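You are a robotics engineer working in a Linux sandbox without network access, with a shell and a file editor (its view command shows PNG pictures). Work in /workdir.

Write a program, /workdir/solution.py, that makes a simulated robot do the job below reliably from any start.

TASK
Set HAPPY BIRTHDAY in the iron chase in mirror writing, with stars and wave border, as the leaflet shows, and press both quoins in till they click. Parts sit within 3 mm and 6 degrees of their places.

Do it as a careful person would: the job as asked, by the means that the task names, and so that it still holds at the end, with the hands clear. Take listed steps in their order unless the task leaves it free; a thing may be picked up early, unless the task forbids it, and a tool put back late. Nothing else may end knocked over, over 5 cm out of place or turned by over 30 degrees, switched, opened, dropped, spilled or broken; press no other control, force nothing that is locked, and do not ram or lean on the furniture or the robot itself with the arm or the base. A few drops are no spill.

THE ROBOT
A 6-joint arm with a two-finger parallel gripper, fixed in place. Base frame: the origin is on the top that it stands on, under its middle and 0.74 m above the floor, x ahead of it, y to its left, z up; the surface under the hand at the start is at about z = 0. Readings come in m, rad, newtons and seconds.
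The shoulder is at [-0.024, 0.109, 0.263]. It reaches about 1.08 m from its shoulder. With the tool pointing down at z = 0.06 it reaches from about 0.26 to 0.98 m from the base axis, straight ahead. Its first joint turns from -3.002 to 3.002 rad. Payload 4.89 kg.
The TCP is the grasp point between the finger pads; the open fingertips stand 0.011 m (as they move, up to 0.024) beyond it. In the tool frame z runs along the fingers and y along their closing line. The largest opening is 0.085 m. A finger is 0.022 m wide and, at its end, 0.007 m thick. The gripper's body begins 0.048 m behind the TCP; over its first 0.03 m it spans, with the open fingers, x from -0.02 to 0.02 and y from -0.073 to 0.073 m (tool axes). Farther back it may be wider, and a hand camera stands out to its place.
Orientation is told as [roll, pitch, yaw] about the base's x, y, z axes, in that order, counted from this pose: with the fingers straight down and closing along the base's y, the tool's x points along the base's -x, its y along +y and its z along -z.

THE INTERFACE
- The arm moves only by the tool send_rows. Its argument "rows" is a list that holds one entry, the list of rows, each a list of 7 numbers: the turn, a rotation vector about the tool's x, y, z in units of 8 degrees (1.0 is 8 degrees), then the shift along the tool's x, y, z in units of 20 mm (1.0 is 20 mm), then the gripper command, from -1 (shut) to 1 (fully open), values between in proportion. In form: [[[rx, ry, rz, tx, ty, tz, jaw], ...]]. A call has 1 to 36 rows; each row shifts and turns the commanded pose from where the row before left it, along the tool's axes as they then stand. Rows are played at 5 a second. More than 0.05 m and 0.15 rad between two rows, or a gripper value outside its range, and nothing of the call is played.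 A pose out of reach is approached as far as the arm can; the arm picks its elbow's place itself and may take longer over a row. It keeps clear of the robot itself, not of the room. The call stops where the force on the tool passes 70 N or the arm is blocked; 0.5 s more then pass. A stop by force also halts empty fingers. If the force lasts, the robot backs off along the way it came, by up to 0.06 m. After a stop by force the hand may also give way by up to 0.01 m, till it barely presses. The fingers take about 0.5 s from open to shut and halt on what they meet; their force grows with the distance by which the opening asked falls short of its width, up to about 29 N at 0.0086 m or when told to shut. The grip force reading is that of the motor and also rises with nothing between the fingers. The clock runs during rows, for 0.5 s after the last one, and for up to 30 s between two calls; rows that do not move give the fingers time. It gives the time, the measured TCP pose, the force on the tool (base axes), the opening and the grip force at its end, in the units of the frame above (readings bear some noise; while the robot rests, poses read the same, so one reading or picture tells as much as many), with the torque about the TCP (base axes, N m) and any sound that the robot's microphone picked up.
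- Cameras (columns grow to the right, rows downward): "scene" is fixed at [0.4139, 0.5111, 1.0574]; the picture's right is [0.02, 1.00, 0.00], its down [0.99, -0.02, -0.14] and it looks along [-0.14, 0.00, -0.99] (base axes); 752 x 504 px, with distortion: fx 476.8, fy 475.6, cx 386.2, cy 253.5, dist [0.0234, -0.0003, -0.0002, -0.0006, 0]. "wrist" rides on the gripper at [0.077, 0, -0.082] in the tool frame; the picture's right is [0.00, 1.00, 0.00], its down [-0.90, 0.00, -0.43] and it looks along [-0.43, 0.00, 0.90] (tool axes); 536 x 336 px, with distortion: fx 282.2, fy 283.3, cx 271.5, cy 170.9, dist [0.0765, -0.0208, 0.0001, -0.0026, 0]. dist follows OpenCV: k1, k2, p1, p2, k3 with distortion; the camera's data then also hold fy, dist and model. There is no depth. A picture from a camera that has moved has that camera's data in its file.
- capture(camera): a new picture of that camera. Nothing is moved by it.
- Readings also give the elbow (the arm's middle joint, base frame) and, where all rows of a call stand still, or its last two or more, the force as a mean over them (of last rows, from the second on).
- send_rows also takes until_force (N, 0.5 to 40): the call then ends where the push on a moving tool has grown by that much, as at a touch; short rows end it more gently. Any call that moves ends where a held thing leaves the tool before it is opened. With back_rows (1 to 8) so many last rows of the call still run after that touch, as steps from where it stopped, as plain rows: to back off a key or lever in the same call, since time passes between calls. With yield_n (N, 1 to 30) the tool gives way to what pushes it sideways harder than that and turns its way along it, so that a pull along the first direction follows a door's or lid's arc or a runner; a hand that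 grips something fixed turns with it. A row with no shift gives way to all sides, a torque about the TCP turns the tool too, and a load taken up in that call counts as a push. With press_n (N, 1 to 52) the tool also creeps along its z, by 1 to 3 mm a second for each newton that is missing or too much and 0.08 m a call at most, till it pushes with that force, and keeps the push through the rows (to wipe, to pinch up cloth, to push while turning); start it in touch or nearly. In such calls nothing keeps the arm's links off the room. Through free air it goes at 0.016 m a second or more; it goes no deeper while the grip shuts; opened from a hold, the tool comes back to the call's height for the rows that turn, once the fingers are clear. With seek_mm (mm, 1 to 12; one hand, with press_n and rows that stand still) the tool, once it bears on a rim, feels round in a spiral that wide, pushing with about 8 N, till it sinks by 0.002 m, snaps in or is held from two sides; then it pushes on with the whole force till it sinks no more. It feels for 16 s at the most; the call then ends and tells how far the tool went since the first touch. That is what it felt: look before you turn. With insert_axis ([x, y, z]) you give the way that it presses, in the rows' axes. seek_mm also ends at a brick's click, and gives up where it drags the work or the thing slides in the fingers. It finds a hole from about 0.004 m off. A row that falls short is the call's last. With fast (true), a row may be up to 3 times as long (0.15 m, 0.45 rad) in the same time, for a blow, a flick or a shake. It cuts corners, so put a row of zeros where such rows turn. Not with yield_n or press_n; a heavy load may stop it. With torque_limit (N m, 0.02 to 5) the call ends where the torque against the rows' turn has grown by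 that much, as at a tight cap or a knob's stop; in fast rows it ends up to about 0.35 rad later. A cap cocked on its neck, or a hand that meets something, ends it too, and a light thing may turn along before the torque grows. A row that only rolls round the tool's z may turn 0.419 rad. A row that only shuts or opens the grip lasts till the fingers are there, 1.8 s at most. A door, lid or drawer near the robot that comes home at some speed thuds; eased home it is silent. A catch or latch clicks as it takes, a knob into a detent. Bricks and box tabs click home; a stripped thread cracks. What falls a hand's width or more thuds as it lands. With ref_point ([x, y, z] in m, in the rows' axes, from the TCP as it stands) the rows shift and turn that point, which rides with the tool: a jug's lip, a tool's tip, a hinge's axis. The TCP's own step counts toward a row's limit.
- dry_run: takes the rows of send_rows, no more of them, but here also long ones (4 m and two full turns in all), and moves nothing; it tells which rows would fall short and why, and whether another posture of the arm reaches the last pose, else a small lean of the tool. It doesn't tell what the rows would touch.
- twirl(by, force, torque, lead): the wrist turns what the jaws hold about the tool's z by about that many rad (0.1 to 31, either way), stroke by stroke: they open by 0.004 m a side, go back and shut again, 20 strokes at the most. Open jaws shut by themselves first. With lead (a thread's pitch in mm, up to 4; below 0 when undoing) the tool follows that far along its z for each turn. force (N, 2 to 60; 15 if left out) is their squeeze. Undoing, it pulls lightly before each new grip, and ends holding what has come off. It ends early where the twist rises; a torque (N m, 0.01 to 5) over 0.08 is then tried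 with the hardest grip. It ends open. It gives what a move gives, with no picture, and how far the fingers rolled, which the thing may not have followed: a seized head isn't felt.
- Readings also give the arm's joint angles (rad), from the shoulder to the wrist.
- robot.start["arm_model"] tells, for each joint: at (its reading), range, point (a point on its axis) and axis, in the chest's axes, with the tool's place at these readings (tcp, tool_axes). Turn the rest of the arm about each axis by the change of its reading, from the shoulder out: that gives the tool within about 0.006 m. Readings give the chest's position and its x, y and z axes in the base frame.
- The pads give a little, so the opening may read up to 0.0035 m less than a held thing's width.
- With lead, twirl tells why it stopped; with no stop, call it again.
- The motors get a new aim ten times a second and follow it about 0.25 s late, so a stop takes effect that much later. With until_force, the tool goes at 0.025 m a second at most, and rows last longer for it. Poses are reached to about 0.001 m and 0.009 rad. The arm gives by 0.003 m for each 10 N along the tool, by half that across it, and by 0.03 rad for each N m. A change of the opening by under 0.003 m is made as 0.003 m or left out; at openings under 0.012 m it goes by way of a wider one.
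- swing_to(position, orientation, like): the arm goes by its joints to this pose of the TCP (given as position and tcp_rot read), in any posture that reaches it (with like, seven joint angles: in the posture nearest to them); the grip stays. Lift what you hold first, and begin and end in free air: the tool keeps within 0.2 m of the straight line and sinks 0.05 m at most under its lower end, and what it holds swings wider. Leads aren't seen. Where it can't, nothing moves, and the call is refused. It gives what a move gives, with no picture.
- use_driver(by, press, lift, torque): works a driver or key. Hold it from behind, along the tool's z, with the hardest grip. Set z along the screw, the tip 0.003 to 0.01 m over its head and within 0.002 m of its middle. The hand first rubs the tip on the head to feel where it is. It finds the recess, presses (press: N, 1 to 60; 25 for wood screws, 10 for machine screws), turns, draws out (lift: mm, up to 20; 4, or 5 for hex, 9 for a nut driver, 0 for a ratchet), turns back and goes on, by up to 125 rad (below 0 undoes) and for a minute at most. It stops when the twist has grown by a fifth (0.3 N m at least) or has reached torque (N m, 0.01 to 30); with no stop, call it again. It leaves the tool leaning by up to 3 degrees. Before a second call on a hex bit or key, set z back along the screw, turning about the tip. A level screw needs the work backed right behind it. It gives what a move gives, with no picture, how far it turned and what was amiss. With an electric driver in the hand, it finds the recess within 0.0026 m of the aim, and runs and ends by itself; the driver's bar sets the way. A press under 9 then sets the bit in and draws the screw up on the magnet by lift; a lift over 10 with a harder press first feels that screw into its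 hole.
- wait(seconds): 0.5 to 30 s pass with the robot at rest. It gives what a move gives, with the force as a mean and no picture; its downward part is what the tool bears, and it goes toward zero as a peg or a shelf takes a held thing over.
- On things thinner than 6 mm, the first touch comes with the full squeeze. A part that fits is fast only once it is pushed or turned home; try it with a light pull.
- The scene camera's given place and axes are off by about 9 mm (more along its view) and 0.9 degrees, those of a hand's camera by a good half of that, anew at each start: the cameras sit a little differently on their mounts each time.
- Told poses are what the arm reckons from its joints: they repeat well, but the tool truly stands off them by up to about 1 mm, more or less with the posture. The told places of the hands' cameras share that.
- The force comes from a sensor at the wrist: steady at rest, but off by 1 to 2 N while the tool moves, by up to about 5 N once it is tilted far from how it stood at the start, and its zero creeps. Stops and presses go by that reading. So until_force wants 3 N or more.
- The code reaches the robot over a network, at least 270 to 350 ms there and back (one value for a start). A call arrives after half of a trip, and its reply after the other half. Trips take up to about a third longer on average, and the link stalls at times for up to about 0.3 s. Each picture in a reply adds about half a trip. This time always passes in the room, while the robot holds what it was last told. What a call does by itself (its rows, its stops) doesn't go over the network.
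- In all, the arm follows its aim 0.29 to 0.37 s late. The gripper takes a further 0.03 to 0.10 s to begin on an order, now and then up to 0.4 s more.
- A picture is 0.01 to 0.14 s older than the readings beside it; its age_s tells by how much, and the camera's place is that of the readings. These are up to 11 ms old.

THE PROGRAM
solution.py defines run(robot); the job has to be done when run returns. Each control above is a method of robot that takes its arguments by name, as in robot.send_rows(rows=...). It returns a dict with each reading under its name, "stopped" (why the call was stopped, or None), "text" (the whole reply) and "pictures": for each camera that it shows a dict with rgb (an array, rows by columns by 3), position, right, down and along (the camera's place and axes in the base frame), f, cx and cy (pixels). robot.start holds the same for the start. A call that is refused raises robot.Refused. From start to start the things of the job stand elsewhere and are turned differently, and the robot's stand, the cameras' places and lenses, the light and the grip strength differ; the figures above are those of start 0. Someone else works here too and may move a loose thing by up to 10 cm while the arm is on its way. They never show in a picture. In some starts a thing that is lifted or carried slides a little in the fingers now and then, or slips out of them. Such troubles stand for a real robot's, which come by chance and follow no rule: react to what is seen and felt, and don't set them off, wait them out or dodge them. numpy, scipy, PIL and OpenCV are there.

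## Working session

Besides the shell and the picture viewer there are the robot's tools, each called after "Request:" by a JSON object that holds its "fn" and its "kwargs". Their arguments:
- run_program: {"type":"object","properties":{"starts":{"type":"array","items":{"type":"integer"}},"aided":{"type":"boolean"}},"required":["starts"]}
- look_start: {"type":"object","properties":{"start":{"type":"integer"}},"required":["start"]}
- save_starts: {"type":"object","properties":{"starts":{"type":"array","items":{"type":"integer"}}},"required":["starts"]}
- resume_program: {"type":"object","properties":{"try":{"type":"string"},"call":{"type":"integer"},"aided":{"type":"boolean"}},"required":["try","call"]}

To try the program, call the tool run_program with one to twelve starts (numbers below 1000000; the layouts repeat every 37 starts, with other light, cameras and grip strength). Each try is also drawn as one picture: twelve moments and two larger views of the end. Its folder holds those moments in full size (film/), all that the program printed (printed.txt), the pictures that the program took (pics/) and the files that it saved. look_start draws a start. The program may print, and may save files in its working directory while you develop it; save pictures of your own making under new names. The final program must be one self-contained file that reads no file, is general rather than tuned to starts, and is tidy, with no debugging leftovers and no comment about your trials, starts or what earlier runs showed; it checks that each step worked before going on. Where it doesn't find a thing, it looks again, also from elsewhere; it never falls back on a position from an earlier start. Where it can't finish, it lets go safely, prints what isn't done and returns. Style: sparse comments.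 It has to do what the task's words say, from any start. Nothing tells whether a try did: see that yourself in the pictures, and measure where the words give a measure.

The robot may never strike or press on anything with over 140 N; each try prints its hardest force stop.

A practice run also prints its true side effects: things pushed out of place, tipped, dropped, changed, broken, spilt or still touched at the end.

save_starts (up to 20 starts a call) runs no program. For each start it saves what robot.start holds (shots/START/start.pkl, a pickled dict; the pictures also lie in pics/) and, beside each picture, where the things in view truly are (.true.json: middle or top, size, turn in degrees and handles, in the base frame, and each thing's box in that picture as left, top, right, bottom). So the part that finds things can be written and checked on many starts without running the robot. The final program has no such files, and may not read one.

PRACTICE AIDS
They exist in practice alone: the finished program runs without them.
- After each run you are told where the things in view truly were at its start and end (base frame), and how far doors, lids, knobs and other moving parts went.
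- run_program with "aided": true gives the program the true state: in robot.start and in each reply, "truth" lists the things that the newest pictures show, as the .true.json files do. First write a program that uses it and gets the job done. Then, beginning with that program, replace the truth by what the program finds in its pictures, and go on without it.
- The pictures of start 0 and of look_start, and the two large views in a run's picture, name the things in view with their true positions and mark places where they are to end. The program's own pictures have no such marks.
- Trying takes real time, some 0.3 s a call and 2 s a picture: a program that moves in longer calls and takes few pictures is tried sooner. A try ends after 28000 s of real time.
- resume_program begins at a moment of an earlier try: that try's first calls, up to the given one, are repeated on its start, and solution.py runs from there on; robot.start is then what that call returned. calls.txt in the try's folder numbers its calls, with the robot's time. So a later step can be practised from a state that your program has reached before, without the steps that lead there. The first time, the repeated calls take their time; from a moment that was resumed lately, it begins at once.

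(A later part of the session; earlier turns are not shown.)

```bash
cd /workdir && cat src/h_job.py
```

```text
WAVE_TILT = 4 * DEG


def tipped(kind, angle):
    """A turn about a part's lower right edge that lifts its left end."""
    toe = kind.half * (1, 0, -1)
    return pose(p=toe) @ pose(turn(EY, angle)) @ pose(p=-toe)


class Compositor:
    """Carries out the job, slot by slot."""

    def __init__(self, robot):
        self.arm = Arm(robot)
        self.bench = Bench(self.arm)
        self.planner = Planner(self.bench)
        self.slots = forme()
        self.held = self.grasp = self.in_hand = None
        self.focus, self.proofed, self.bias = None, False, {}

    @property
    def empty(self):
        return [slot for slot in self.slots if slot not in self.bench.placed]

    @property
    def unlocked(self):
        return [slot for slot in self.slots if slot.kind is QUOIN and slot.channel not in self.bench.locked]

    @property
    def gripping(self):
        return self.held is not None and abs(self.arm.opening - self.grasp.width) < 0.005

    def touched(self, path, **options):
        """Follows the path; tells whether a touch ended the move."""
        start, stopped = self.arm.aim, self.arm.follow(path, **options)
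        if stopped and any(reason in stopped for reason in ("left the tool", "blocked", "out of reach")):
            if "left the tool" not in stopped:
                self.arm.shun(path[-1])
                self.arm.back_out([start, *path])
            raise Trouble(stopped)
        return bool(stopped)

    def feel(self, goal, force, step=0.001):
        return self.touched(self.arm.line(self.arm.aim, goal, step), until_force=force)

    def rise(self):
        self.touched(self.arm.line(self.arm.aim, hover(self.arm.aim), 0.015))

    def take(self, part, grasp):
        """Picks the part up; gives False if a last look shows that the plan has to be made anew."""
        arm, bench, planned = self.arm, self.bench, part.pose
        self.focus = part.place
        arm.travel(hover(planned @ grasp.tool), bench.boxes(), grasp.opening)
        view = bench.snap()
        ok = bench.confirm(part, [view])
        log("confirm", part.kind.name, ok, bench.last_seen, untwist(inv(planned) @ bench.last_seen.pose))
        if not ok and not bench.confirm(part, bench.look(part.place)):
            bench.loose.remove(part)
            raise Trouble(f"'{part.kind.name}' is not where it was")
        if displacement(part.half, part.pose, planned) > 0.004 or (ok and bench.misread(part, view)):
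            return False
        goal = part.pose @ grasp.tool
        if not ok:
            arm.travel(hover(goal), bench.boxes(), grasp.opening)
        bench.loose.remove(part)
        self.touched([hover(goal), *arm.line(hover(goal), goal, 0.005)], until_force=8)
        if norm((arm.tool - goal)[:3, 3]) > 0.003:
            arm.shun(goal)
            raise Trouble("the fingers met something")
        in_hand = inv(arm.tool) @ part.pose
        arm.grip(0)
        log("grip", arm.opening, grasp.width, untwist(inv(goal) @ arm.tool))
        least = 2 * part.half.min() if grasp.askew else grasp.width
        if not least - 0.0045 < arm.opening < grasp.width + 0.0045:
            arm.grip(max(grasp.opening, arm.opening + 0.008))
            arm.shun(goal)
            raise Trouble(f"'{part.kind.name}' is not between the fingers as planned")
        R, p = in_hand[:3, :3], in_hand[:3, 3]
        closing = EY if grasp.askew else R[:, np.abs(R[1]).argmax()]
        self.held, self.grasp, grasp.width = part, grasp, arm.opening
        self.hold(pose(align(closing * np.sign(closing[1]), EY) @ R, p * (1, 0, 1)))
        self.rise()
        return True

    def hold(self, in_hand):
        self.in_hand, self.arm.load = in_hand, as_balls(self.held.half, in_hand)

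    def inspect(self):
        """Pictures the held part, and notes it if it has slid between the fingers."""
        view, tool, part = self.bench.snap(), self.arm.tool, self.held
        if not self.gripping:
            raise Trouble("the held thing left the tool")
        seen = Part(part.kind, tool @ self.in_hand, [view])
        seen.fit((12, 10, 7, 5, 3, 2, 2), (0.002, 0.1, 0.002, 0.003, 0.001, 0.003), tool[:3, :3])
        slid = departure(inv(tool) @ seen.pose, self.in_hand)
        log("inspect", seen.shown(), seen, slid)
        if seen.shown() and (norm(slid[3:]) > 0.004 or abs(slid[1]) > (0.03 if part.kind is WAVE else 0.12)):
            self.hold(nudged(self.in_hand, slid * (0, 1, 0, 1, 0, 1)))
            log("SLID")
        return view

    def let_go(self):
        T = self.arm.tool @ self.in_hand
        self.held, self.arm.load = None, np.zeros((0, 4))
        self.arm.grip(self.grasp.width + 0.008)
        self.rise()
        return T

    def put_down(self, landing):
        arm, bench, part = self.arm, self.bench, self.held
        arm.travel(hover(landing @ inv(self.in_hand)), bench.boxes())
        self.inspect()
        self.focus, goal = landing[:3, 3], landing @ inv(self.in_hand)
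        self.touched([hover(goal), *arm.line(hover(goal), shifted(goal, 0.007 * EZ), 0.005)], until_force=8)
        if (arm.tool - goal)[2, 3] > 0.011:
            raise Trouble("something is in the way of putting a part down")
        self.feel(shifted(goal, -0.006 * EZ), 3)
        T = self.let_go()
        long = T[:3, int(part.kind is not WAVE)]
        if part.kind is WAVE and abs(long[2]) > 0.9:
            part.pose, part.flat = resting(WAVE, landing[:3, :3], T[:3, 3], float(bench.level(T[:3, 3]))), True
        else:
            bench.views = []
            part = bench.study(T[:3, 3], np.arctan2(long[1], long[0]), part.kind is WAVE)
        log("staged", part, part and part.up, untwist(inv(landing) @ T))
        if part is None:
            raise Trouble("a part is not where it was put down")
        part.staged = True
        bench.loose.append(part)

    def push(self, part, start, end):
        """Pushes the part along with the shut fingertips, then finds it again."""
        arm, bench = self.arm, self.bench
        self.focus = part.place
        arm.travel(hover(start), bench.boxes(), 0)
        bench.loose.remove(part)
        if self.feel(start, 6, 0.005):
            arm.shun(start)
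            raise Trouble("the fingers met something")
        hit = self.feel(end, 6, 0.005)
        way = (arm.tool - start)[:3, 3]
        log("pushed", hit, way)
        self.touched([shifted(arm.aim, -0.004 * unit(way))])
        self.rise()
        self.focus = part.place + way
        bench.search(self.focus)

    def steer(self, goal, normal):
        """Trims the hand's place across the normal till it reads as the goal does."""
        arm = self.arm
        for _ in range(3):
            miss = (goal - arm.tool)[:3, 3]
            miss -= normal * (miss @ normal)
            if norm(miss) < 0.001 and abs(miss @ self.bench.chase.pose[:3, 1]) < 0.0003:
                break
            self.touched([shifted(arm.aim, 0.8 * miss)])

    def offset(self, slot, point=(0, 0, 0)):
        """How far a point of the held part is from where it belongs, in the chase's axes."""
        return apply(inv(self.bench.chase.pose @ slot.seat) @ self.arm.tool @ self.in_hand, point) - point

    def sink(self, slot, height, point):
        """Lowers the held part till the point is that far above its place, feeling for the channel on the way."""
        arm, normal = self.arm, self.bench.chase.pose[:3, 2]
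        for force in (4, 8):
            if self.offset(slot, point)[2] > height + 0.0025:
                hit = self.feel(shifted(arm.aim, normal * (height - self.offset(slot, point)[2])), force)
                log("sink", force, hit, self.offset(slot, point), arm.state["force"])
        if self.offset(slot, point)[2] > DEPTH / 2:
            self.touched([arm.aim] * 3, press_n=8, seek_mm=3, insert_axis=list(-normal @ arm.aim[:3, :3]))
            log("seek", str(arm.state["stopped"])[:40], self.offset(slot, point))
        return self.offset(slot, point)[2] < DEPTH / 2

    def slide(self, slot):
        """Eases the held part off what it bears on, and slides it to the right till it touches."""
        arm, (right, _, normal) = self.arm, self.bench.chase.pose[:3, :3].T
        for force, enough in ((3.5, -0.0015 if slot.kind is not WAVE else 1), (6, -0.005), (7, -0.005)):
            if self.offset(slot)[0] < -0.003:
                self.touched([shifted(arm.aim, arm.give + normal * 0.0012)])
            hit = self.feel(shifted(arm.aim, right * (0.0025 - self.offset(slot)[0])), force)
            log("slide", hit, self.offset(slot), np.round(self.arm.state["force"] @ self.bench.chase.pose[:3, :3], 1).tolist())
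            if self.offset(slot)[0] > enough:
                return True
        return False

    def lay_wave(self, slot):
        """Swings the wave's left end down into the channel and pushes it to the floor."""
        arm, normal = self.arm, self.bench.chase.pose[:3, 2]
        start = arm.aim @ self.in_hand
        hit = self.touched([start @ tipped(WAVE, -a) @ inv(self.in_hand) for a in np.linspace(0, WAVE_TILT, 13)], until_force=8)
        log("level", hit, self.offset(slot), arm.state["moment"])
        for force in (8, 12):
            self.feel(shifted(arm.aim, -normal * (self.offset(slot)[2] + 0.002)), force)
            log("down", self.offset(slot), arm.state["moment"])
            if self.offset(slot)[2] < 0.0025:
                return True
            self.slide(slot)
        return False

    def enter(self, slot, gap):
        """Lowers the held part by the gap left of its place, the wave right end first; tells whether it went in."""
        arm, bench, kind = self.arm, self.bench, slot.kind
        toe, roll = kind.half * (1, 0, -1), self.grasp.tool[1, 1] > 0
        bias = self.bias.get(roll, self.bias.get(not roll, 0))
        lead = pose(p=(-gap, bias, 0)) @ tipped(kind, WAVE_TILT * (kind is WAVE))

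        def held_at(height):
            return bench.chase.pose @ slot.seat @ pose(p=EZ * height) @ lead @ inv(self.in_hand)

        arm.travel(held_at(0.04), bench.boxes())
        self.focus = bench.chase.place
        view = self.inspect()
        slid = departure(self.in_hand, inv(self.grasp.tool))
        if norm(slid[3:]) > 0.009 or norm(slid[:3]) > 0.2:
            raise Trouble(f"'{kind.name}' has slid between the fingers")
        before = bench.chase.pose
        if not bench.follow_chase([view], [(arm.tool @ self.in_hand, kind.half)]):
            if not bench.follow_chase(bench.looks(bench.chase.place, (0.3, -0.3), 0.22)):
                raise Trouble("the chase is not where it was")
            arm.travel(held_at(0.04), bench.boxes())
        log("chase", bench.last_chase, untwist(inv(before) @ bench.chase.pose))
        brink = held_at(DEPTH + 0.004)
        self.touched([held_at(0.035), *arm.line(held_at(0.035), brink, 0.005)], until_force=7)
        log("brink", bool(arm.state["stopped"]), self.offset(slot, toe), "bias", float(bias))
        if self.offset(slot, toe)[2] > DEPTH + 0.008:
            return False
        self.steer(brink, bench.chase.pose[:3, 2])
        aimed = self.offset(slot, toe)[1]
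        if not self.sink(slot, 0.003 if kind is WAVE else -0.001, toe):
            return False
        guided = self.offset(slot, toe)[1] - aimed
        middle = aimed + guided + np.sign(guided) * 0.0004 * (abs(guided) > 0.0006)
        self.bias[roll] = np.clip(0.3 * bias + 0.7 * middle, -0.0025, 0.0025)
        return True

    def insert(self, slot):
        """Sets the held part in the slot, and checks how it sits."""
        arm, bench, part = self.arm, self.bench, self.held
        for gap in np.array((0, 1, -1) if part.kind is QUOIN else (5, 8, 11)) * MM:
            home = self.enter(slot, gap) and (part.kind is QUOIN or self.slide(slot))
            if home and (part.kind is not WAVE or self.lay_wave(slot)):
                break
            self.touched(arm.line(arm.aim, shifted(arm.aim, 0.03 * bench.chase.pose[:3, 2]), 0.01))
        else:
            raise Trouble(f"'{part.kind.name}' does not go into its channel")
        self.proofed, released = False, self.let_go()
        part.pose, part.flat, bench.placed[slot] = bench.chase.pose @ slot.seat, False, part
        view = bench.snap()
        bench.follow_chase([view])
        ok = bench.seated(slot, [view])
        log("seated", part.kind.name, ok, bench.last_seen, bench.last_miss, bench.last_chase)
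        if not ok and not bench.checked_closely(slot):
            part.pose = released
            bench.loose.append(bench.placed.pop(slot))
            raise Trouble(f"'{part.kind.name}' does not sit in its place")

    def press(self, slot):
        """Presses the quoin in with the shut fingertips till it clicks."""
        arm, bench = self.arm, self.bench
        self.focus, clicks = bench.chase.place, arm.clicks
        top = bench.chase.pose @ slot.seat @ pose(p=(-0.001, 0, QUOIN.half[2] + 0.01))
        turns = lattice((0, -12, 12), (0, -12, 12), (90, -90)) * DEG
        tools = np.array([top @ pose(turn(EX, a) @ turn(EY, b) @ turn(EZ, c) @ DOWN) for a, b, c in turns])
        tools = tools @ pose(p=-EZ * fingertip(0))
        blocked = np.minimum(arm.clearance(tools, 0), arm.clearance(hover(tools), 0)) < 0.002
        goal = tools[(arm.effort(tools) + 100 * blocked + 60 * norm(turns[:, :2], axis=1)).argmin()]
        arm.travel(hover(goal), bench.boxes(), 0)
        if not self.feel(goal, 8, 0.005):
            self.steer(goal, top[:3, 2])
            self.feel(shifted(arm.aim, -0.014 * top[:3, 2]), 6)
        for force in (25, 35, 45):
            self.touched([arm.aim] * 8, press_n=force)
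            log("press", force, apply(inv(bench.chase.pose @ slot.seat), apply(arm.tool, EZ * fingertip(0))), arm.state["force"])
            if arm.clicks > clicks:
                bench.locked.add(slot.channel)
                break
        self.rise()
        if slot.channel not in bench.locked:
            raise Trouble("the quoin did not click")

    def shift(self, part):
        """Moves the part to a free place, turning it toward upright; else pushes it, or makes room round it."""
        bench, planner = self.bench, self.planner
        wanted = {slot.kind: slot for slot in reversed(self.empty)}
        slot = wanted.get(part.kind)
        plan = planner.transfer(part, slot)
        if not plan:
            stroke = planner.shove(part, slot)
            if stroke:
                log("shove", part, part.pose[2, :3], apply(inv(self.bench.board.pose), part.place))
                self.push(part, *stroke)
                return
        neighbours = [other for other in bench.loose if other is not part and (other.kind in wanted or other.kind in UNREAD)
                      and not other.staged and box_distance(part.box, other.place) < 0.09]
        mover = part
        while not plan and neighbours:
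            mover = min(neighbours, key=lambda other: box_distance(part.box, other.place))
            neighbours.remove(mover)
            plan = planner.transfer(mover, wanted.get(mover.kind))
        if not plan:
            mover, plan = part, planner.fetch(part, slot)
        if not plan:
            part.sure, self.focus = False, part.place
            self.arm.shunned.clear()
            raise Trouble(f"'{part.kind.name}' cannot be taken where it lies")
        grasp, landing = plan
        log("shift", mover, mover.pose[2, :3], apply(inv(self.bench.board.pose), mover.place), "lean", -(mover.pose @ grasp.tool)[2, 2], -(landing @ grasp.tool)[2, 2], "to", landing[2, :3], apply(inv(self.bench.board.pose), landing[:3, 3]), "ASKEW" * bool(grasp.askew))
        if self.take(mover, grasp):
            self.put_down(landing)

    def candidates(self, slot):
        """The loose parts of the slot's kind, or else the blocks that are not read yet."""
        fitting = [part for part in self.bench.loose if part.kind is slot.kind]
        unread = [part for part in self.bench.loose if part.kind in UNREAD and slot.kind in TYPE.values()]
        return sorted(fitting or unread, key=lambda part: (part.edges < 0.2, not part.staged, norm(part.place - self.bench.chase.place)))

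    def fill(self, slot):
        """Takes the next step toward filling the slot."""
        if not self.candidates(slot):
            have, need = ([thing.kind for thing in things] for things in (self.bench.loose, self.empty))
            self.bench.reread([part for part in self.bench.loose if have.count(part.kind) > need.count(part.kind)])
        fitting = self.candidates(slot)
        if not fitting:
            self.focus = None
            raise Trouble(f"'{slot.kind.name}' is not found")
        for part in fitting:
            grasp = part.kind is slot.kind and part.up[2] > 0 and self.planner.setting_grasp(part, slot)
            if grasp:
                if self.take(part, grasp):
                    self.insert(slot)
                return
        self.shift(fitting[0])

    def tally(self):
        """Counts as set what sits in its place with no gap to its right; all else in the chase counts as loose."""
        bench, broken = self.bench, set()
        for slot in self.slots:
            if slot.channel in broken and slot in bench.placed:
                bench.loose.append(bench.placed.pop(slot))
            for part in bench.loose if slot.channel not in broken and slot not in bench.placed else ():
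                for T in part.equal_poses:
                    if part.kind is slot.kind and slot.holds(inv(bench.chase.pose) @ T):
                        part.pose, bench.placed[slot], self.proofed = T, part, False
                        log("ADOPTED", part)
            if slot not in bench.placed:
                broken.add(slot.channel)
        bench.loose = [part for part in bench.loose if part not in bench.placed.values()]

    def step(self):
        bench = self.bench
        self.tally()
        strays = [part for part in bench.loose if part.kind is not CLUTTER and bench.level(part.place) > 0.012]
        if strays and self.empty:
            self.shift(min(strays, key=lambda part: part.place @ bench.chase.pose[:3, 0]))
        elif self.empty:
            self.fill(self.empty[0])
        elif not self.proofed:
            bench.search(bench.chase.place)
            self.proofed = True
        else:
            self.press(self.unlocked[0])

    def lift_clear(self):
        arm = self.arm
        if not self.gripping:
            self.held, arm.load = None, np.zeros((0, 4))
        height = arm.aim[2, 3]
        if height < 0.06 or (height < 0.16 and arm.clearance([hover(arm.aim)], arm.opening) > 0.002):
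            arm.move(hover(arm.aim), 0.015)

    def free_hand(self):
        if self.gripping:
            arm, part = self.arm, self.held
            poses, cost = self.planner.landings(part, self.held.up)
            put, boxes = poses @ inv(self.in_hand), self.planner.obstacles(part)
            cost += 100 * (np.minimum(arm.clearance(put, self.grasp.opening, boxes), arm.clearance(hover(put), self.grasp.opening, boxes)) < 0.001)
            self.put_down(poses[(cost + 0.2 * arm.effort(put)).argmin()])

    def recover(self, everywhere):
        """Finds out afresh how things stand, and ends with an empty hand."""
        self.lift_clear()
        if everywhere or self.focus is None:
            self.bench.survey()
        else:
            self.bench.search(self.focus)
        for part in self.bench.loose:
            log("part", part, apply(inv(self.bench.board.pose), part.place), part.pose[2, :3])
        if self.held and not self.gripping:
            raise Trouble("the held thing left the tool")
        self.free_hand()

    def work(self):
        """Goes on as long as it gets further."""
        best, idle, lost = 0, 0, True
        while idle < 36 and (self.empty or self.unlocked):
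            try:
                if lost:
                    self.recover(idle > 18)
                else:
                    self.step()
                idle, lost = idle + 1, False
            except (Trouble, ValueError, self.arm.robot.Refused) as trouble:
                print("Looking again:", trouble)
                log("trouble", self.arm.state["time"], "" if isinstance(trouble, Trouble) else traceback.format_exc())
                if self.held and not self.gripping:
                    self.focus = self.arm.tool[:3, 3]
                idle, lost = idle + 3, True
            done = len(self.bench.placed) + len(self.bench.locked)
            if done > best:
                best, idle = done, 0
                self.arm.shunned.clear()

    def retire(self):
        """Lets go, lifts the hand clear and tells what is not done."""
        arm, bench = self.arm, self.bench
        try:
            self.lift_clear()
            self.free_hand()
        except (Trouble, arm.robot.Refused):
            if self.gripping:
                arm.move(shifted(arm.aim, -EZ * arm.aim[2, 3]), 0.003, until_force=4)
                self.let_go()
        if bench.surveyed:
            views = bench.look(bench.chase.place, distance=0.22)
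            if bench.follow_chase(views):
                for slot in list(bench.placed):
                    if bench.seated(slot, views) is False and not bench.checked_closely(slot):
                        del bench.placed[slot]
                    log("final", slot.kind.name, bench.last_seen, bench.last_miss)
        for slot in self.empty:
            print(f"Not done: '{slot.kind.name}' is not set in line {slot.channel + 1}.")
        for slot in self.unlocked:
            print(f"Not done: the quoin of line {slot.channel + 1} is not pressed in.")
        if not self.empty and not self.unlocked:
            print("The forme is set, and both quoins have clicked.")


def run(robot):
    job = Compositor(robot)
    try:
        job.work()
    finally:
        job.retire()
```

```bash
cd /workdir && cat src/f_world.py
```

```text
def resting(kind, R, point, level):
    return pose(R, (*point[:2], level + np.abs(R[2]) @ kind.half))


def heading_of(T):
    return np.arctan2(T[1, 0], T[0, 0])


class Bench:
    """Where everything stands, as the wrist camera finds it."""

    STEP = 0.002

    def __init__(self, arm):
        self.arm, self.optics = arm, Optics()
        self.mount = inv(arm.tool) @ View(arm.robot.start["pictures"]["wrist"], self.optics).told
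        self.board = self.chase = None
        self.surveyed = False
        self.views, self.loose, self.placed, self.locked = [], [], {}, set()

    @property
    def parts(self):
        return self.loose + list(self.placed.values())

    def boxes(self, but=None):
        return [part.box for part in self.parts if part is not but]

    def vacant(self, point):
        return all(box_distance(body, point) > 0.003 for body in self.boxes())

    def level(self, P):
        """The height of what lies under the points."""
        height = np.zeros(np.shape(P)[:-1])
        for body in (self.board, self.chase):
            over = (np.abs(apply(inv(body.pose), P)[..., :2]) < body.half[:2]).all(-1)
            height = np.where(over, body.place[2] + body.half[2], height)
        return height

    def floors(self, point):
        """The heights on which a part at the point may rest."""
        level = float(self.level(point))
        return [level, level - DEPTH] if level > 0.012 else [level]

    def settle(self, part):
        """Lays the part flat on the bench or the board, where the pictures show it nearly so."""
        heights = np.sort(apply(part.pose, corners(part.half))[:, 2])[:4]
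        level = self.level(part.place + corners((0.004, 0.004, 0))).max()
        even = np.ptp(self.level(apply(part.pose, corners(part.half + 0.003)))) == 0
        part.flat = np.ptp(heights) < (0.012 if even else 0.006) and abs(heights.mean() - level) < 0.008 and level < 0.012
        if part.flat:
            R = part.pose[:3, :3]
            part.pose = resting(part.kind, align(R @ part.up, EZ) @ R, part.place, level)
            part.fit((5, 3, 2, 2))
        return part

    def traces(self, views, voids):
        """The bench's cells, and how much each looks like a part that is not known yet."""
        P = apply(self.board.pose, grid((-0.52, 0.52), (-0.37, 0.196), self.STEP))
        level = self.level(P)
        P[..., 2] = level + np.where(level > 0.02, 0.004, 0.011)
        label = box((*LABEL.min(0), 0.009), (*LABEL.max(0), 0.01), self.chase.pose)
        unknown = []
        for view in views:
            mask = np.ones(view.hue.shape, np.float32)
            for T, half in [label, *voids, *self.boxes()]:
                cv2.fillConvexPoly(mask, cv2.convexHull(view.project(apply(T, corners(half + 0.002))).astype(np.int32)), 0)
            unknown.append(view.pick(mask, view.project(P)))
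        warmth, green, iron = mosaic(views, "warmth", P, self.arm.STAND), mosaic(views, "green", P, self.arm.STAND), level > 0.02
        bare = (box_distance(self.board.box, P) > 0.008) & (level == 0) | (cv2.erode(np.uint8(iron), np.ones((11, 11))) > 0)
        wood = mean_seen(np.clip((warmth - np.where(bare, 0.55, 1.3)) / 0.5, 0, 1) * unknown)
        blue = np.where(iron, (self.optics.iron_green - 0.08 - green) / 0.08, (np.where(level > 0, 0.55, -0.2) - warmth) / 0.4)
        ink = mean_seen(np.clip(blue, 0, 1) * unknown) * (cv2.dilate(wood, np.ones((7, 7))) > 0.3)
        return P, np.minimum(wood + ink, 1) * (box_distance(self.arm.room[0], P) > -0.006)

    def spots(self, views, voids, bars=True):
        """Unexplained blobs as (middle, heading of the long side, whether it is a long bar)."""
        if not views:
            return []
        P, trace = self.traces(views, voids)

        def bar(x, y):
            inside = (np.abs(x) < 0.074) & (np.abs(y) < 0.006)
            fringe = (np.abs(x) < 0.095) & (np.abs(y) < 0.025) & ((np.abs(x) > 0.085) | (np.abs(y) > 0.018))
            return inside / inside.sum() - 0.3 * fringe / fringe.sum()

        if bars and not any(part.kind is WAVE for part in self.parts):
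            closed = cv2.morphologyEx(np.float32(trace), cv2.MORPH_CLOSE, np.ones((4, 4)))
            score, angle, cell = pattern_search([(closed, bar)], self.STEP, 0.1, np.arange(0, 180, 3) * DEG)[0]
            if score > 0.68:
                return [(P[cell], heading_of(self.board.pose) + angle, True)]
        smooth, found = cv2.GaussianBlur(trace, (0, 0), 3), []
        peaks = np.argwhere((smooth > 0.3) & (smooth == cv2.dilate(smooth, np.ones((11, 11)))))
        for cell in sorted(map(tuple, peaks), key=lambda cell: -smooth[cell]):
            middle = P[cell]
            for _ in range(3):
                near = norm((P - middle)[..., :2], axis=-1) < 0.022
                middle = np.average(P[near], 0, trace[near] ** 2)
            long = np.linalg.eigh(np.cov(P[near][:, :2].T, aweights=trace[near] ** 2))[1][:, 1]
            found.append((middle, np.arctan2(long[1], long[0]), False))
        return found

    def read_shape(self, kinds, turns, views, point, heading):
        """The kind and turn that fit the silhouettes best, or None."""
        parts = [Part(kind, resting(kind, turn(EZ, heading) @ R, point, level), views).fit((8, 7, 6, 4, 3))
                 for kind in kinds for R in turns for level in self.floors(point)]
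        ranking = []
        for part in sorted(parts, key=lambda part: -part.edges - 0.1 * part.inked())[:8]:
            P = apply(self.settle(part.fit((3, 2, 2))).pose, corners(part.half))
            adrift = abs((P[:, 2] - self.level(P)).min()) if not part.flat and self.level(P).max() < 0.012 else 0
            ranking.append((part.agreement() + 0.15 * part.inked() - 25 * max(adrift - 0.002, 0), part))
        score, best = max(ranking, key=lambda entry: entry[0])
        rival = max([s for s, part in ranking if part.pose[:3, 2] @ best.pose[:3, 2] < 0.8] + [0])
        best.sure = len(views) > 2 and score > max(rival + 0.08, 0.35)
        best.note = sorted([float(round(s, 2)) for s, _ in ranking])[::-1]
        return best if score > 0.2 else None

    def read_wave(self, views, point, heading):
        """The border, by its face if the pictures show that, else by its silhouettes; or None."""
        bar = self.read_shape([WAVE.blank], [turn(EX, a) for a in np.arange(0, 360, 30) * DEG], views, point, heading)
        starts = [resting(WAVE, turn(EZ, heading), point, level) for level in self.floors(point)] + ([bar.pose] if bar else [])
        faces = [Part(WAVE, T @ pose(p=EX * x), views).fit((8, 6, 4, 3, 2, 2)) for T in starts for x in np.arange(-24, 25, 6) * MM]
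        faces = [face for face in faces if face.likeness() > 0.75]
        if faces:
            bar = self.settle(max(faces, key=Part.agreement))
            bar.sure = True
            return bar
        if not bar or bar.agreement() < 0.25:
            return None
        bar.kind = WAVE
        return bar.fit((4, 3, 2, 2))

    def identify(self, views, point, heading, long):
        """What the pictures show at the spot, or None."""
        quarter = np.pi / 2
        if not views:
            return None
        if long:
            return self.read_wave(views, point, heading)
        turns = [turn(EY, k * quarter) for k in range(4)]
        turns += [turn(EZ, k * quarter) @ turn(EX, quarter) for k in range(4)]
        patch = mosaic(views, "green", point + lattice((-0.004, 0, 0.004), (-0.004, 0, 0.004), (0.004,)))
        if (patch > self.optics.board_green + 0.22).sum() > np.isfinite(patch).sum() / 2:
            return self.read_shape([QUOIN], turns, views, point, heading - quarter)
        uprights = [resting(TYPE["I"], np.eye(3), point, level) for level in self.floors(point)]
        part = max((read_face(views, T, np.arange(0, 360, 6) * DEG) for T in uprights), key=Part.likeness)
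        if part.likeness() > 0.75:
            return self.settle(part)
        shape = self.read_shape(UNREAD, turns, views, point, heading - quarter)
        if shape and shape.inked() > 0:
            part = read_face(views, shape.pose, np.array([-6, 0, 6, 174, 180, 186]) * DEG)
            if part.sure:
                return self.settle(part)
        return shape

    def snap(self, hidden=()):
        picture = self.arm.robot.capture(camera="wrist")["pictures"]["wrist"]
        return View(picture, self.optics, (self.arm.tool, self.arm.opening, hidden))

    def look(self, point, direction=-EZ, distance=0.15, q6=None):
        """Pictures the point from about that direction and distance; gives a list of one view, or of none."""
        arm, cameras, cost = self.arm, [], []
        side = unit(np.cross(direction, (0.3, 1, 0.1)))
        rolls = np.array([turn(EZ, a) @ DOWN for a in np.arange(0, 360, 15) * DEG])
        for off, round_about in [(0, 0), *lattice((12, 24, 36, 48), range(0, 360, 45))]:
            ray = turn(direction, round_about * DEG) @ turn(side, off * DEG) @ direction
            for far in (1, 1.2, 1.5):
                cameras += [pose(R, point - ray * distance * far) for R in align(-EZ, ray) @ rolls]
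                cost += [off / 8 + 8 * (far - 1)] * len(rolls)
        tools = np.array(cameras) @ inv(self.mount)
        cost += 0.5 * arm.effort(tools) + 2 * tools[:, 2, 2]
        if q6 is not None:
            cost += 3 * np.abs(arm.model.solve(tools)[0][:, 5] - q6)
        cost[arm.clearance(tools, 0.085, self.boxes(), TRAVEL_FLOOR, arm.load) < 0.01] = np.inf
        for k in np.argsort(cost)[:21:10]:
            if np.isfinite(cost[k]):
                try:
                    arm.travel(tools[k], self.boxes(), 0 if len(arm.load) else 0.085)
                except Trouble as trouble:
                    print("Trying another viewpoint:", trouble)
                    continue
                self.views.append(self.snap(arm.load))
                return self.views[-1:]
        return []

    def looks(self, point, leans, distance):
        """Views of the point that lean across the channels by these slopes."""
        return [view for lean in leans for view in self.look(point, unit(lean * self.chase.pose[:3, 1] - EZ), distance)]

    def sweep(self, lanes):
        for y in lanes:
            stations = apply(self.board.pose, lattice(np.linspace(-0.36, 0.36, 5), (y,), (0,)))
            gaps = norm(stations - self.arm.tool[:3, 3], axis=1)
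            for point in stations[::1 if gaps[0] < gaps[-1] else -1]:
                self.look(point, distance=0.25)

    def survey(self):
        """Pictures the whole bench, learns the camera, and finds the board, the chase and the parts."""
        arm, self.views = self.arm, []
        if not self.surveyed:
            self.board = Board(find_board(arm.robot.capture(camera="scene")["pictures"]["scene"]))
            arm.room = room_boxes(self.board.pose, Leaflet(self.board.pose), 0.035)
        self.sweep((-0.25, -0.07))
        self.board.views = self.views
        if not self.surveyed:
            learn_colours(self.views, self.optics, self.board.pose)
            calibrate(self.views, self.optics, [self.board], (40, 40, 40, 30, 30, 20, 20, 12))
            self.board.refit()
            calibrate(self.views, self.optics, [self.board], (12, 8, 8, 5))
            if self.board.fit((4, 3)).edges < 0.3:
                raise Trouble("the board is not found")
            arm.room = room_boxes(self.board.pose, Leaflet(self.board.pose))
        self.sweep((0.1,))
        for point in apply(self.board.pose, lattice(np.arange(-0.42, 0.45, 0.06), np.arange(-0.32, 0.17, 0.06), (0.01,))):
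            around = point + corners((0.025, 0.025, 0))
            free = min(box_distance(body, point) for body in arm.STAND) > 0.03
            if free and not np.any([view.sees(around) for view in self.views], 0).all():
                self.look(point, distance=0.25)
        if self.surveyed:
            self.board.refit()
            self.take_stock(self.views)
            return
        self.chase = find_chase(self.views, self.board.pose)
        for q6, distance in ((-2.4, 0.2), (-0.8, 0.27), (0.8, 0.2), (2.4, 0.27)):
            self.look(self.chase.place, distance=distance, q6=q6)
        self.chase = find_chase(self.views, self.board.pose)
        calibrate(self.views, self.optics, [self.board, self.chase], (6, 5, 4, 3, 3, 2, 2))
        if self.chase.fit((2,)).edges < 0.25:
            raise Trouble("the chase is not found")
        self.surveyed = True
        self.optics.iron_green = np.nanmedian(mosaic(self.views, "green", apply(self.chase.pose, grid((-0.09, 0.09), (-0.06, 0.07), 0.005))))
        arm.room = room_boxes(self.board.pose, find_leaflet(self.views, self.board.pose))
        self.find_parts()
        letters = [part for part in self.loose if part.flat and part.kind.glyph]
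        calibrate(self.views, self.optics, [self.board, self.chase, *letters], (3, 3, 2, 2))
        for part in self.loose:
            part.fit((3, 2, 2))

    def search(self, point):
        """Looks afresh at the surroundings of the point and at the chase."""
        self.views = []
        for place in [point] * int(norm((point - self.chase.place)[:2]) > 0.02) + [self.chase.place]:
            for side in (-1, 1):
                self.look(place * (1, 1, 0), unit(0.3 * side * self.chase.pose[:3, 1] - EZ), 0.26, 1.5 * side)
        self.take_stock(self.views)

    def take_stock(self, views):
        """Drops what the views do not bear out, and adds what is new in them."""
        if not self.follow_chase(views, guesses=[find_chase(views, self.board.pose).pose]):
            raise Trouble("the chase is not found")
        for slot in [slot for slot in self.placed if slot.channel not in self.locked]:
            if self.seated(slot, views) is False and not self.checked_closely(slot):
                self.loose.append(self.placed.pop(slot))
        for part in list(self.loose):
            near = best_views(views, part.place, self.boxes(part))
            if near and not (part.sure and self.confirm(part, near)):
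                self.loose.remove(part)
        self.find_parts()

    def follow_chase(self, views, boxes=(), guesses=()):
        """Refits the chase and tells whether it is seen; a single view can only trim its known place."""
        known, fits = self.chase.pose, []
        nudges = [pose(p=(x, y, 0)) for x, y in lattice((-0.008, 0, 0.008), (-0.008, 0, 0.008)) if x or y]
        nudges += [pose(turn(EZ, a * DEG)) for a in (-3, 3)]
        for T in [known, *guesses, *[known @ nudge for nudge in nudges]]:
            hiding = [*boxes, *[part.box for part in self.loose]]
            hiding += [(T @ inv(known) @ part.pose, part.half) for part in self.placed.values()]
            spread = (1e-5, 1e-5, 0.002, 3e-4, 3e-4, 1e-6) if T is known else (1e-5, 1e-5, 0.03, 0.004, 0.004, 1e-6)
            chase = Chase(T, views).fit((4, 3, 2, 2) if T is known else (8, 6, 4, 3, 2, 2), spread, T[:3, :3], hiding)
            ends = chase.ends_seen(hiding)
            merit = chase.edges + ends / 2
            if chase.edges > 0.22 and ends > 0.1 and (T is known or merit > 0.65):
                fits.append((merit + 0.22 * (T is known), chase.pose))
            if T is known:
                self.last_chase = np.array([chase.edges, ends, 0]) / 10
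        if not fits:
            return False
        T = max(fits, key=lambda fit: fit[0])[1]
        self.last_chase[2] = max(fits, key=lambda fit: fit[0])[0] / 10
        if len(views) < 2 and displacement(CHASE_HALF, T, known) > 0.0035:
            return False
        for part in self.placed.values():
            part.pose = T @ inv(known) @ part.pose
        self.chase.pose = T
        return True

    def confirm(self, part, views):
        """Refits a loose part, and tells whether it still lies about where it did."""
        if not views:
            return False
        spread = None if part.flat else (0.03, 0.03, 0.1, 0.004, 0.004, 0.001)
        seen = Part(part.kind, part.pose, views)
        seen.flat = part.flat
        seen.fit((8, 6, 4, 3, 2, 2), spread, boxes=self.boxes(part))
        self.last_seen = seen
        if seen.shown():
            part.pose = seen.pose
        return seen.shown()

    def seated(self, slot, views):
        """Whether the slot's part sits in its place; None if the views do not show the place."""
        part, target = self.placed[slot], self.chase.pose @ slot.seat
        views = best_views(views, target[:3, 3] + EZ * 0.008, ())
        if not views:
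            return None
        seen = Part(part.kind, target, views)
        spread = (0.2 if part.kind.glyph else 0.01, 0.01, 0.05, 0.003, 0.002, 0.002)
        seen.fit((6, 4, 3, 2, 2), spread, target[:3, :3], self.boxes(part) + self.chase.bars)
        miss = untwist(inv(target) @ seen.pose)
        self.last_seen, self.last_miss = seen, miss
        if not seen.shown() or not slot.holds(inv(self.chase.pose) @ seen.pose):
            return False
        part.pose = seen.pose
        return True

    def checked_closely(self, slot):
        """False if new pictures from close by show that the slot's part does not sit in its place."""
        views = self.looks((self.chase.pose @ slot.seat)[:3, 3], (0.45, 0, -0.45), 0.17)
        self.follow_chase(views)
        verdict = self.seated(slot, views)
        log("closely", slot.kind.name, verdict, self.last_seen, self.last_miss)
        return verdict is not False

    def misread(self, part, view):
        """Corrects a loose block, and says so, if the view plainly shows another letter or the same one turned round."""
        if part.kind not in TYPE.values():
            return False
        read = proofread(Part(part.kind, part.pose, [view]))
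        turned = read.pose[:3, 1] @ part.pose[:3, 1] < 0 and part.kind.name not in SYMMETRIC
        wrong = read.sure and (read.kind is not part.kind or turned)
        if wrong:
            log("MISREAD", part, read)
            self.loose[self.loose.index(part)] = self.settle(read)
        return wrong

    def reread(self, parts):
        """Studies the parts anew from close by."""
        for part in parts:
            self.loose.remove(part)
            self.loose += filter(None, [self.study(part.place, heading_of(part.pose) + np.pi / 2, False)])

    def find_parts(self):
        voids, bars = [], True
        for _ in range(6):
            spots = self.spots(self.views, voids, bars)
            if not spots:
                break
            while spots:
                spot = spots.pop(np.argmin([norm(point - self.arm.tool[:3, 3]) for point, *_ in spots]))
                if self.vacant(spot[0]):
                    part = self.identify(best_views(self.views, spot[0], self.boxes()), *spot)
                    part = part if part and part.certain else self.study(*spot)
                    if part and self.vacant(part.place):
                        self.loose.append(part)
                    elif spot[2]:
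                        bars = False
                    else:
                        voids.append(box(spot[0] - 0.02, spot[0] + 0.02))

    def study(self, point, heading, long):
        """Looks closely from one side after another till it is plain what lies at the spot; None if nothing does."""
        distance = 0.2 if long else 0.15
        views = self.look(point, distance=distance)
        near = [spot for spot in self.spots(views, (), long) if norm((spot[0] - point)[:2]) < 0.03 + 0.05 * long]
        spots = [spot for spot in near if spot[2] == long and norm((spot[0] - point)[:2]) < 0.03]
        point, heading, _ = min(spots, key=lambda spot: norm(spot[0] - point), default=(point, heading, long))
        part = self.identify(views, point, heading, long)
        if not near and not (part and part.kind.glyph and part.likeness() > 0.75 and self.vacant(part.place)):
            return None
        sides = (0, 180, 90, 270) if part and part.kind is QUOIN else (90, 270, 0, 180)
        for side in sides:
            if part and part.certain:
                break
            views += self.look(point, unit(turn(EZ, heading + side * DEG) @ EX * 1.1 - EZ), distance)
            part = self.identify(views, point, heading, long)
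        return part if part or long else Part(CLUTTER, resting(CLUTTER, np.eye(3), point, float(self.level(point))))
```

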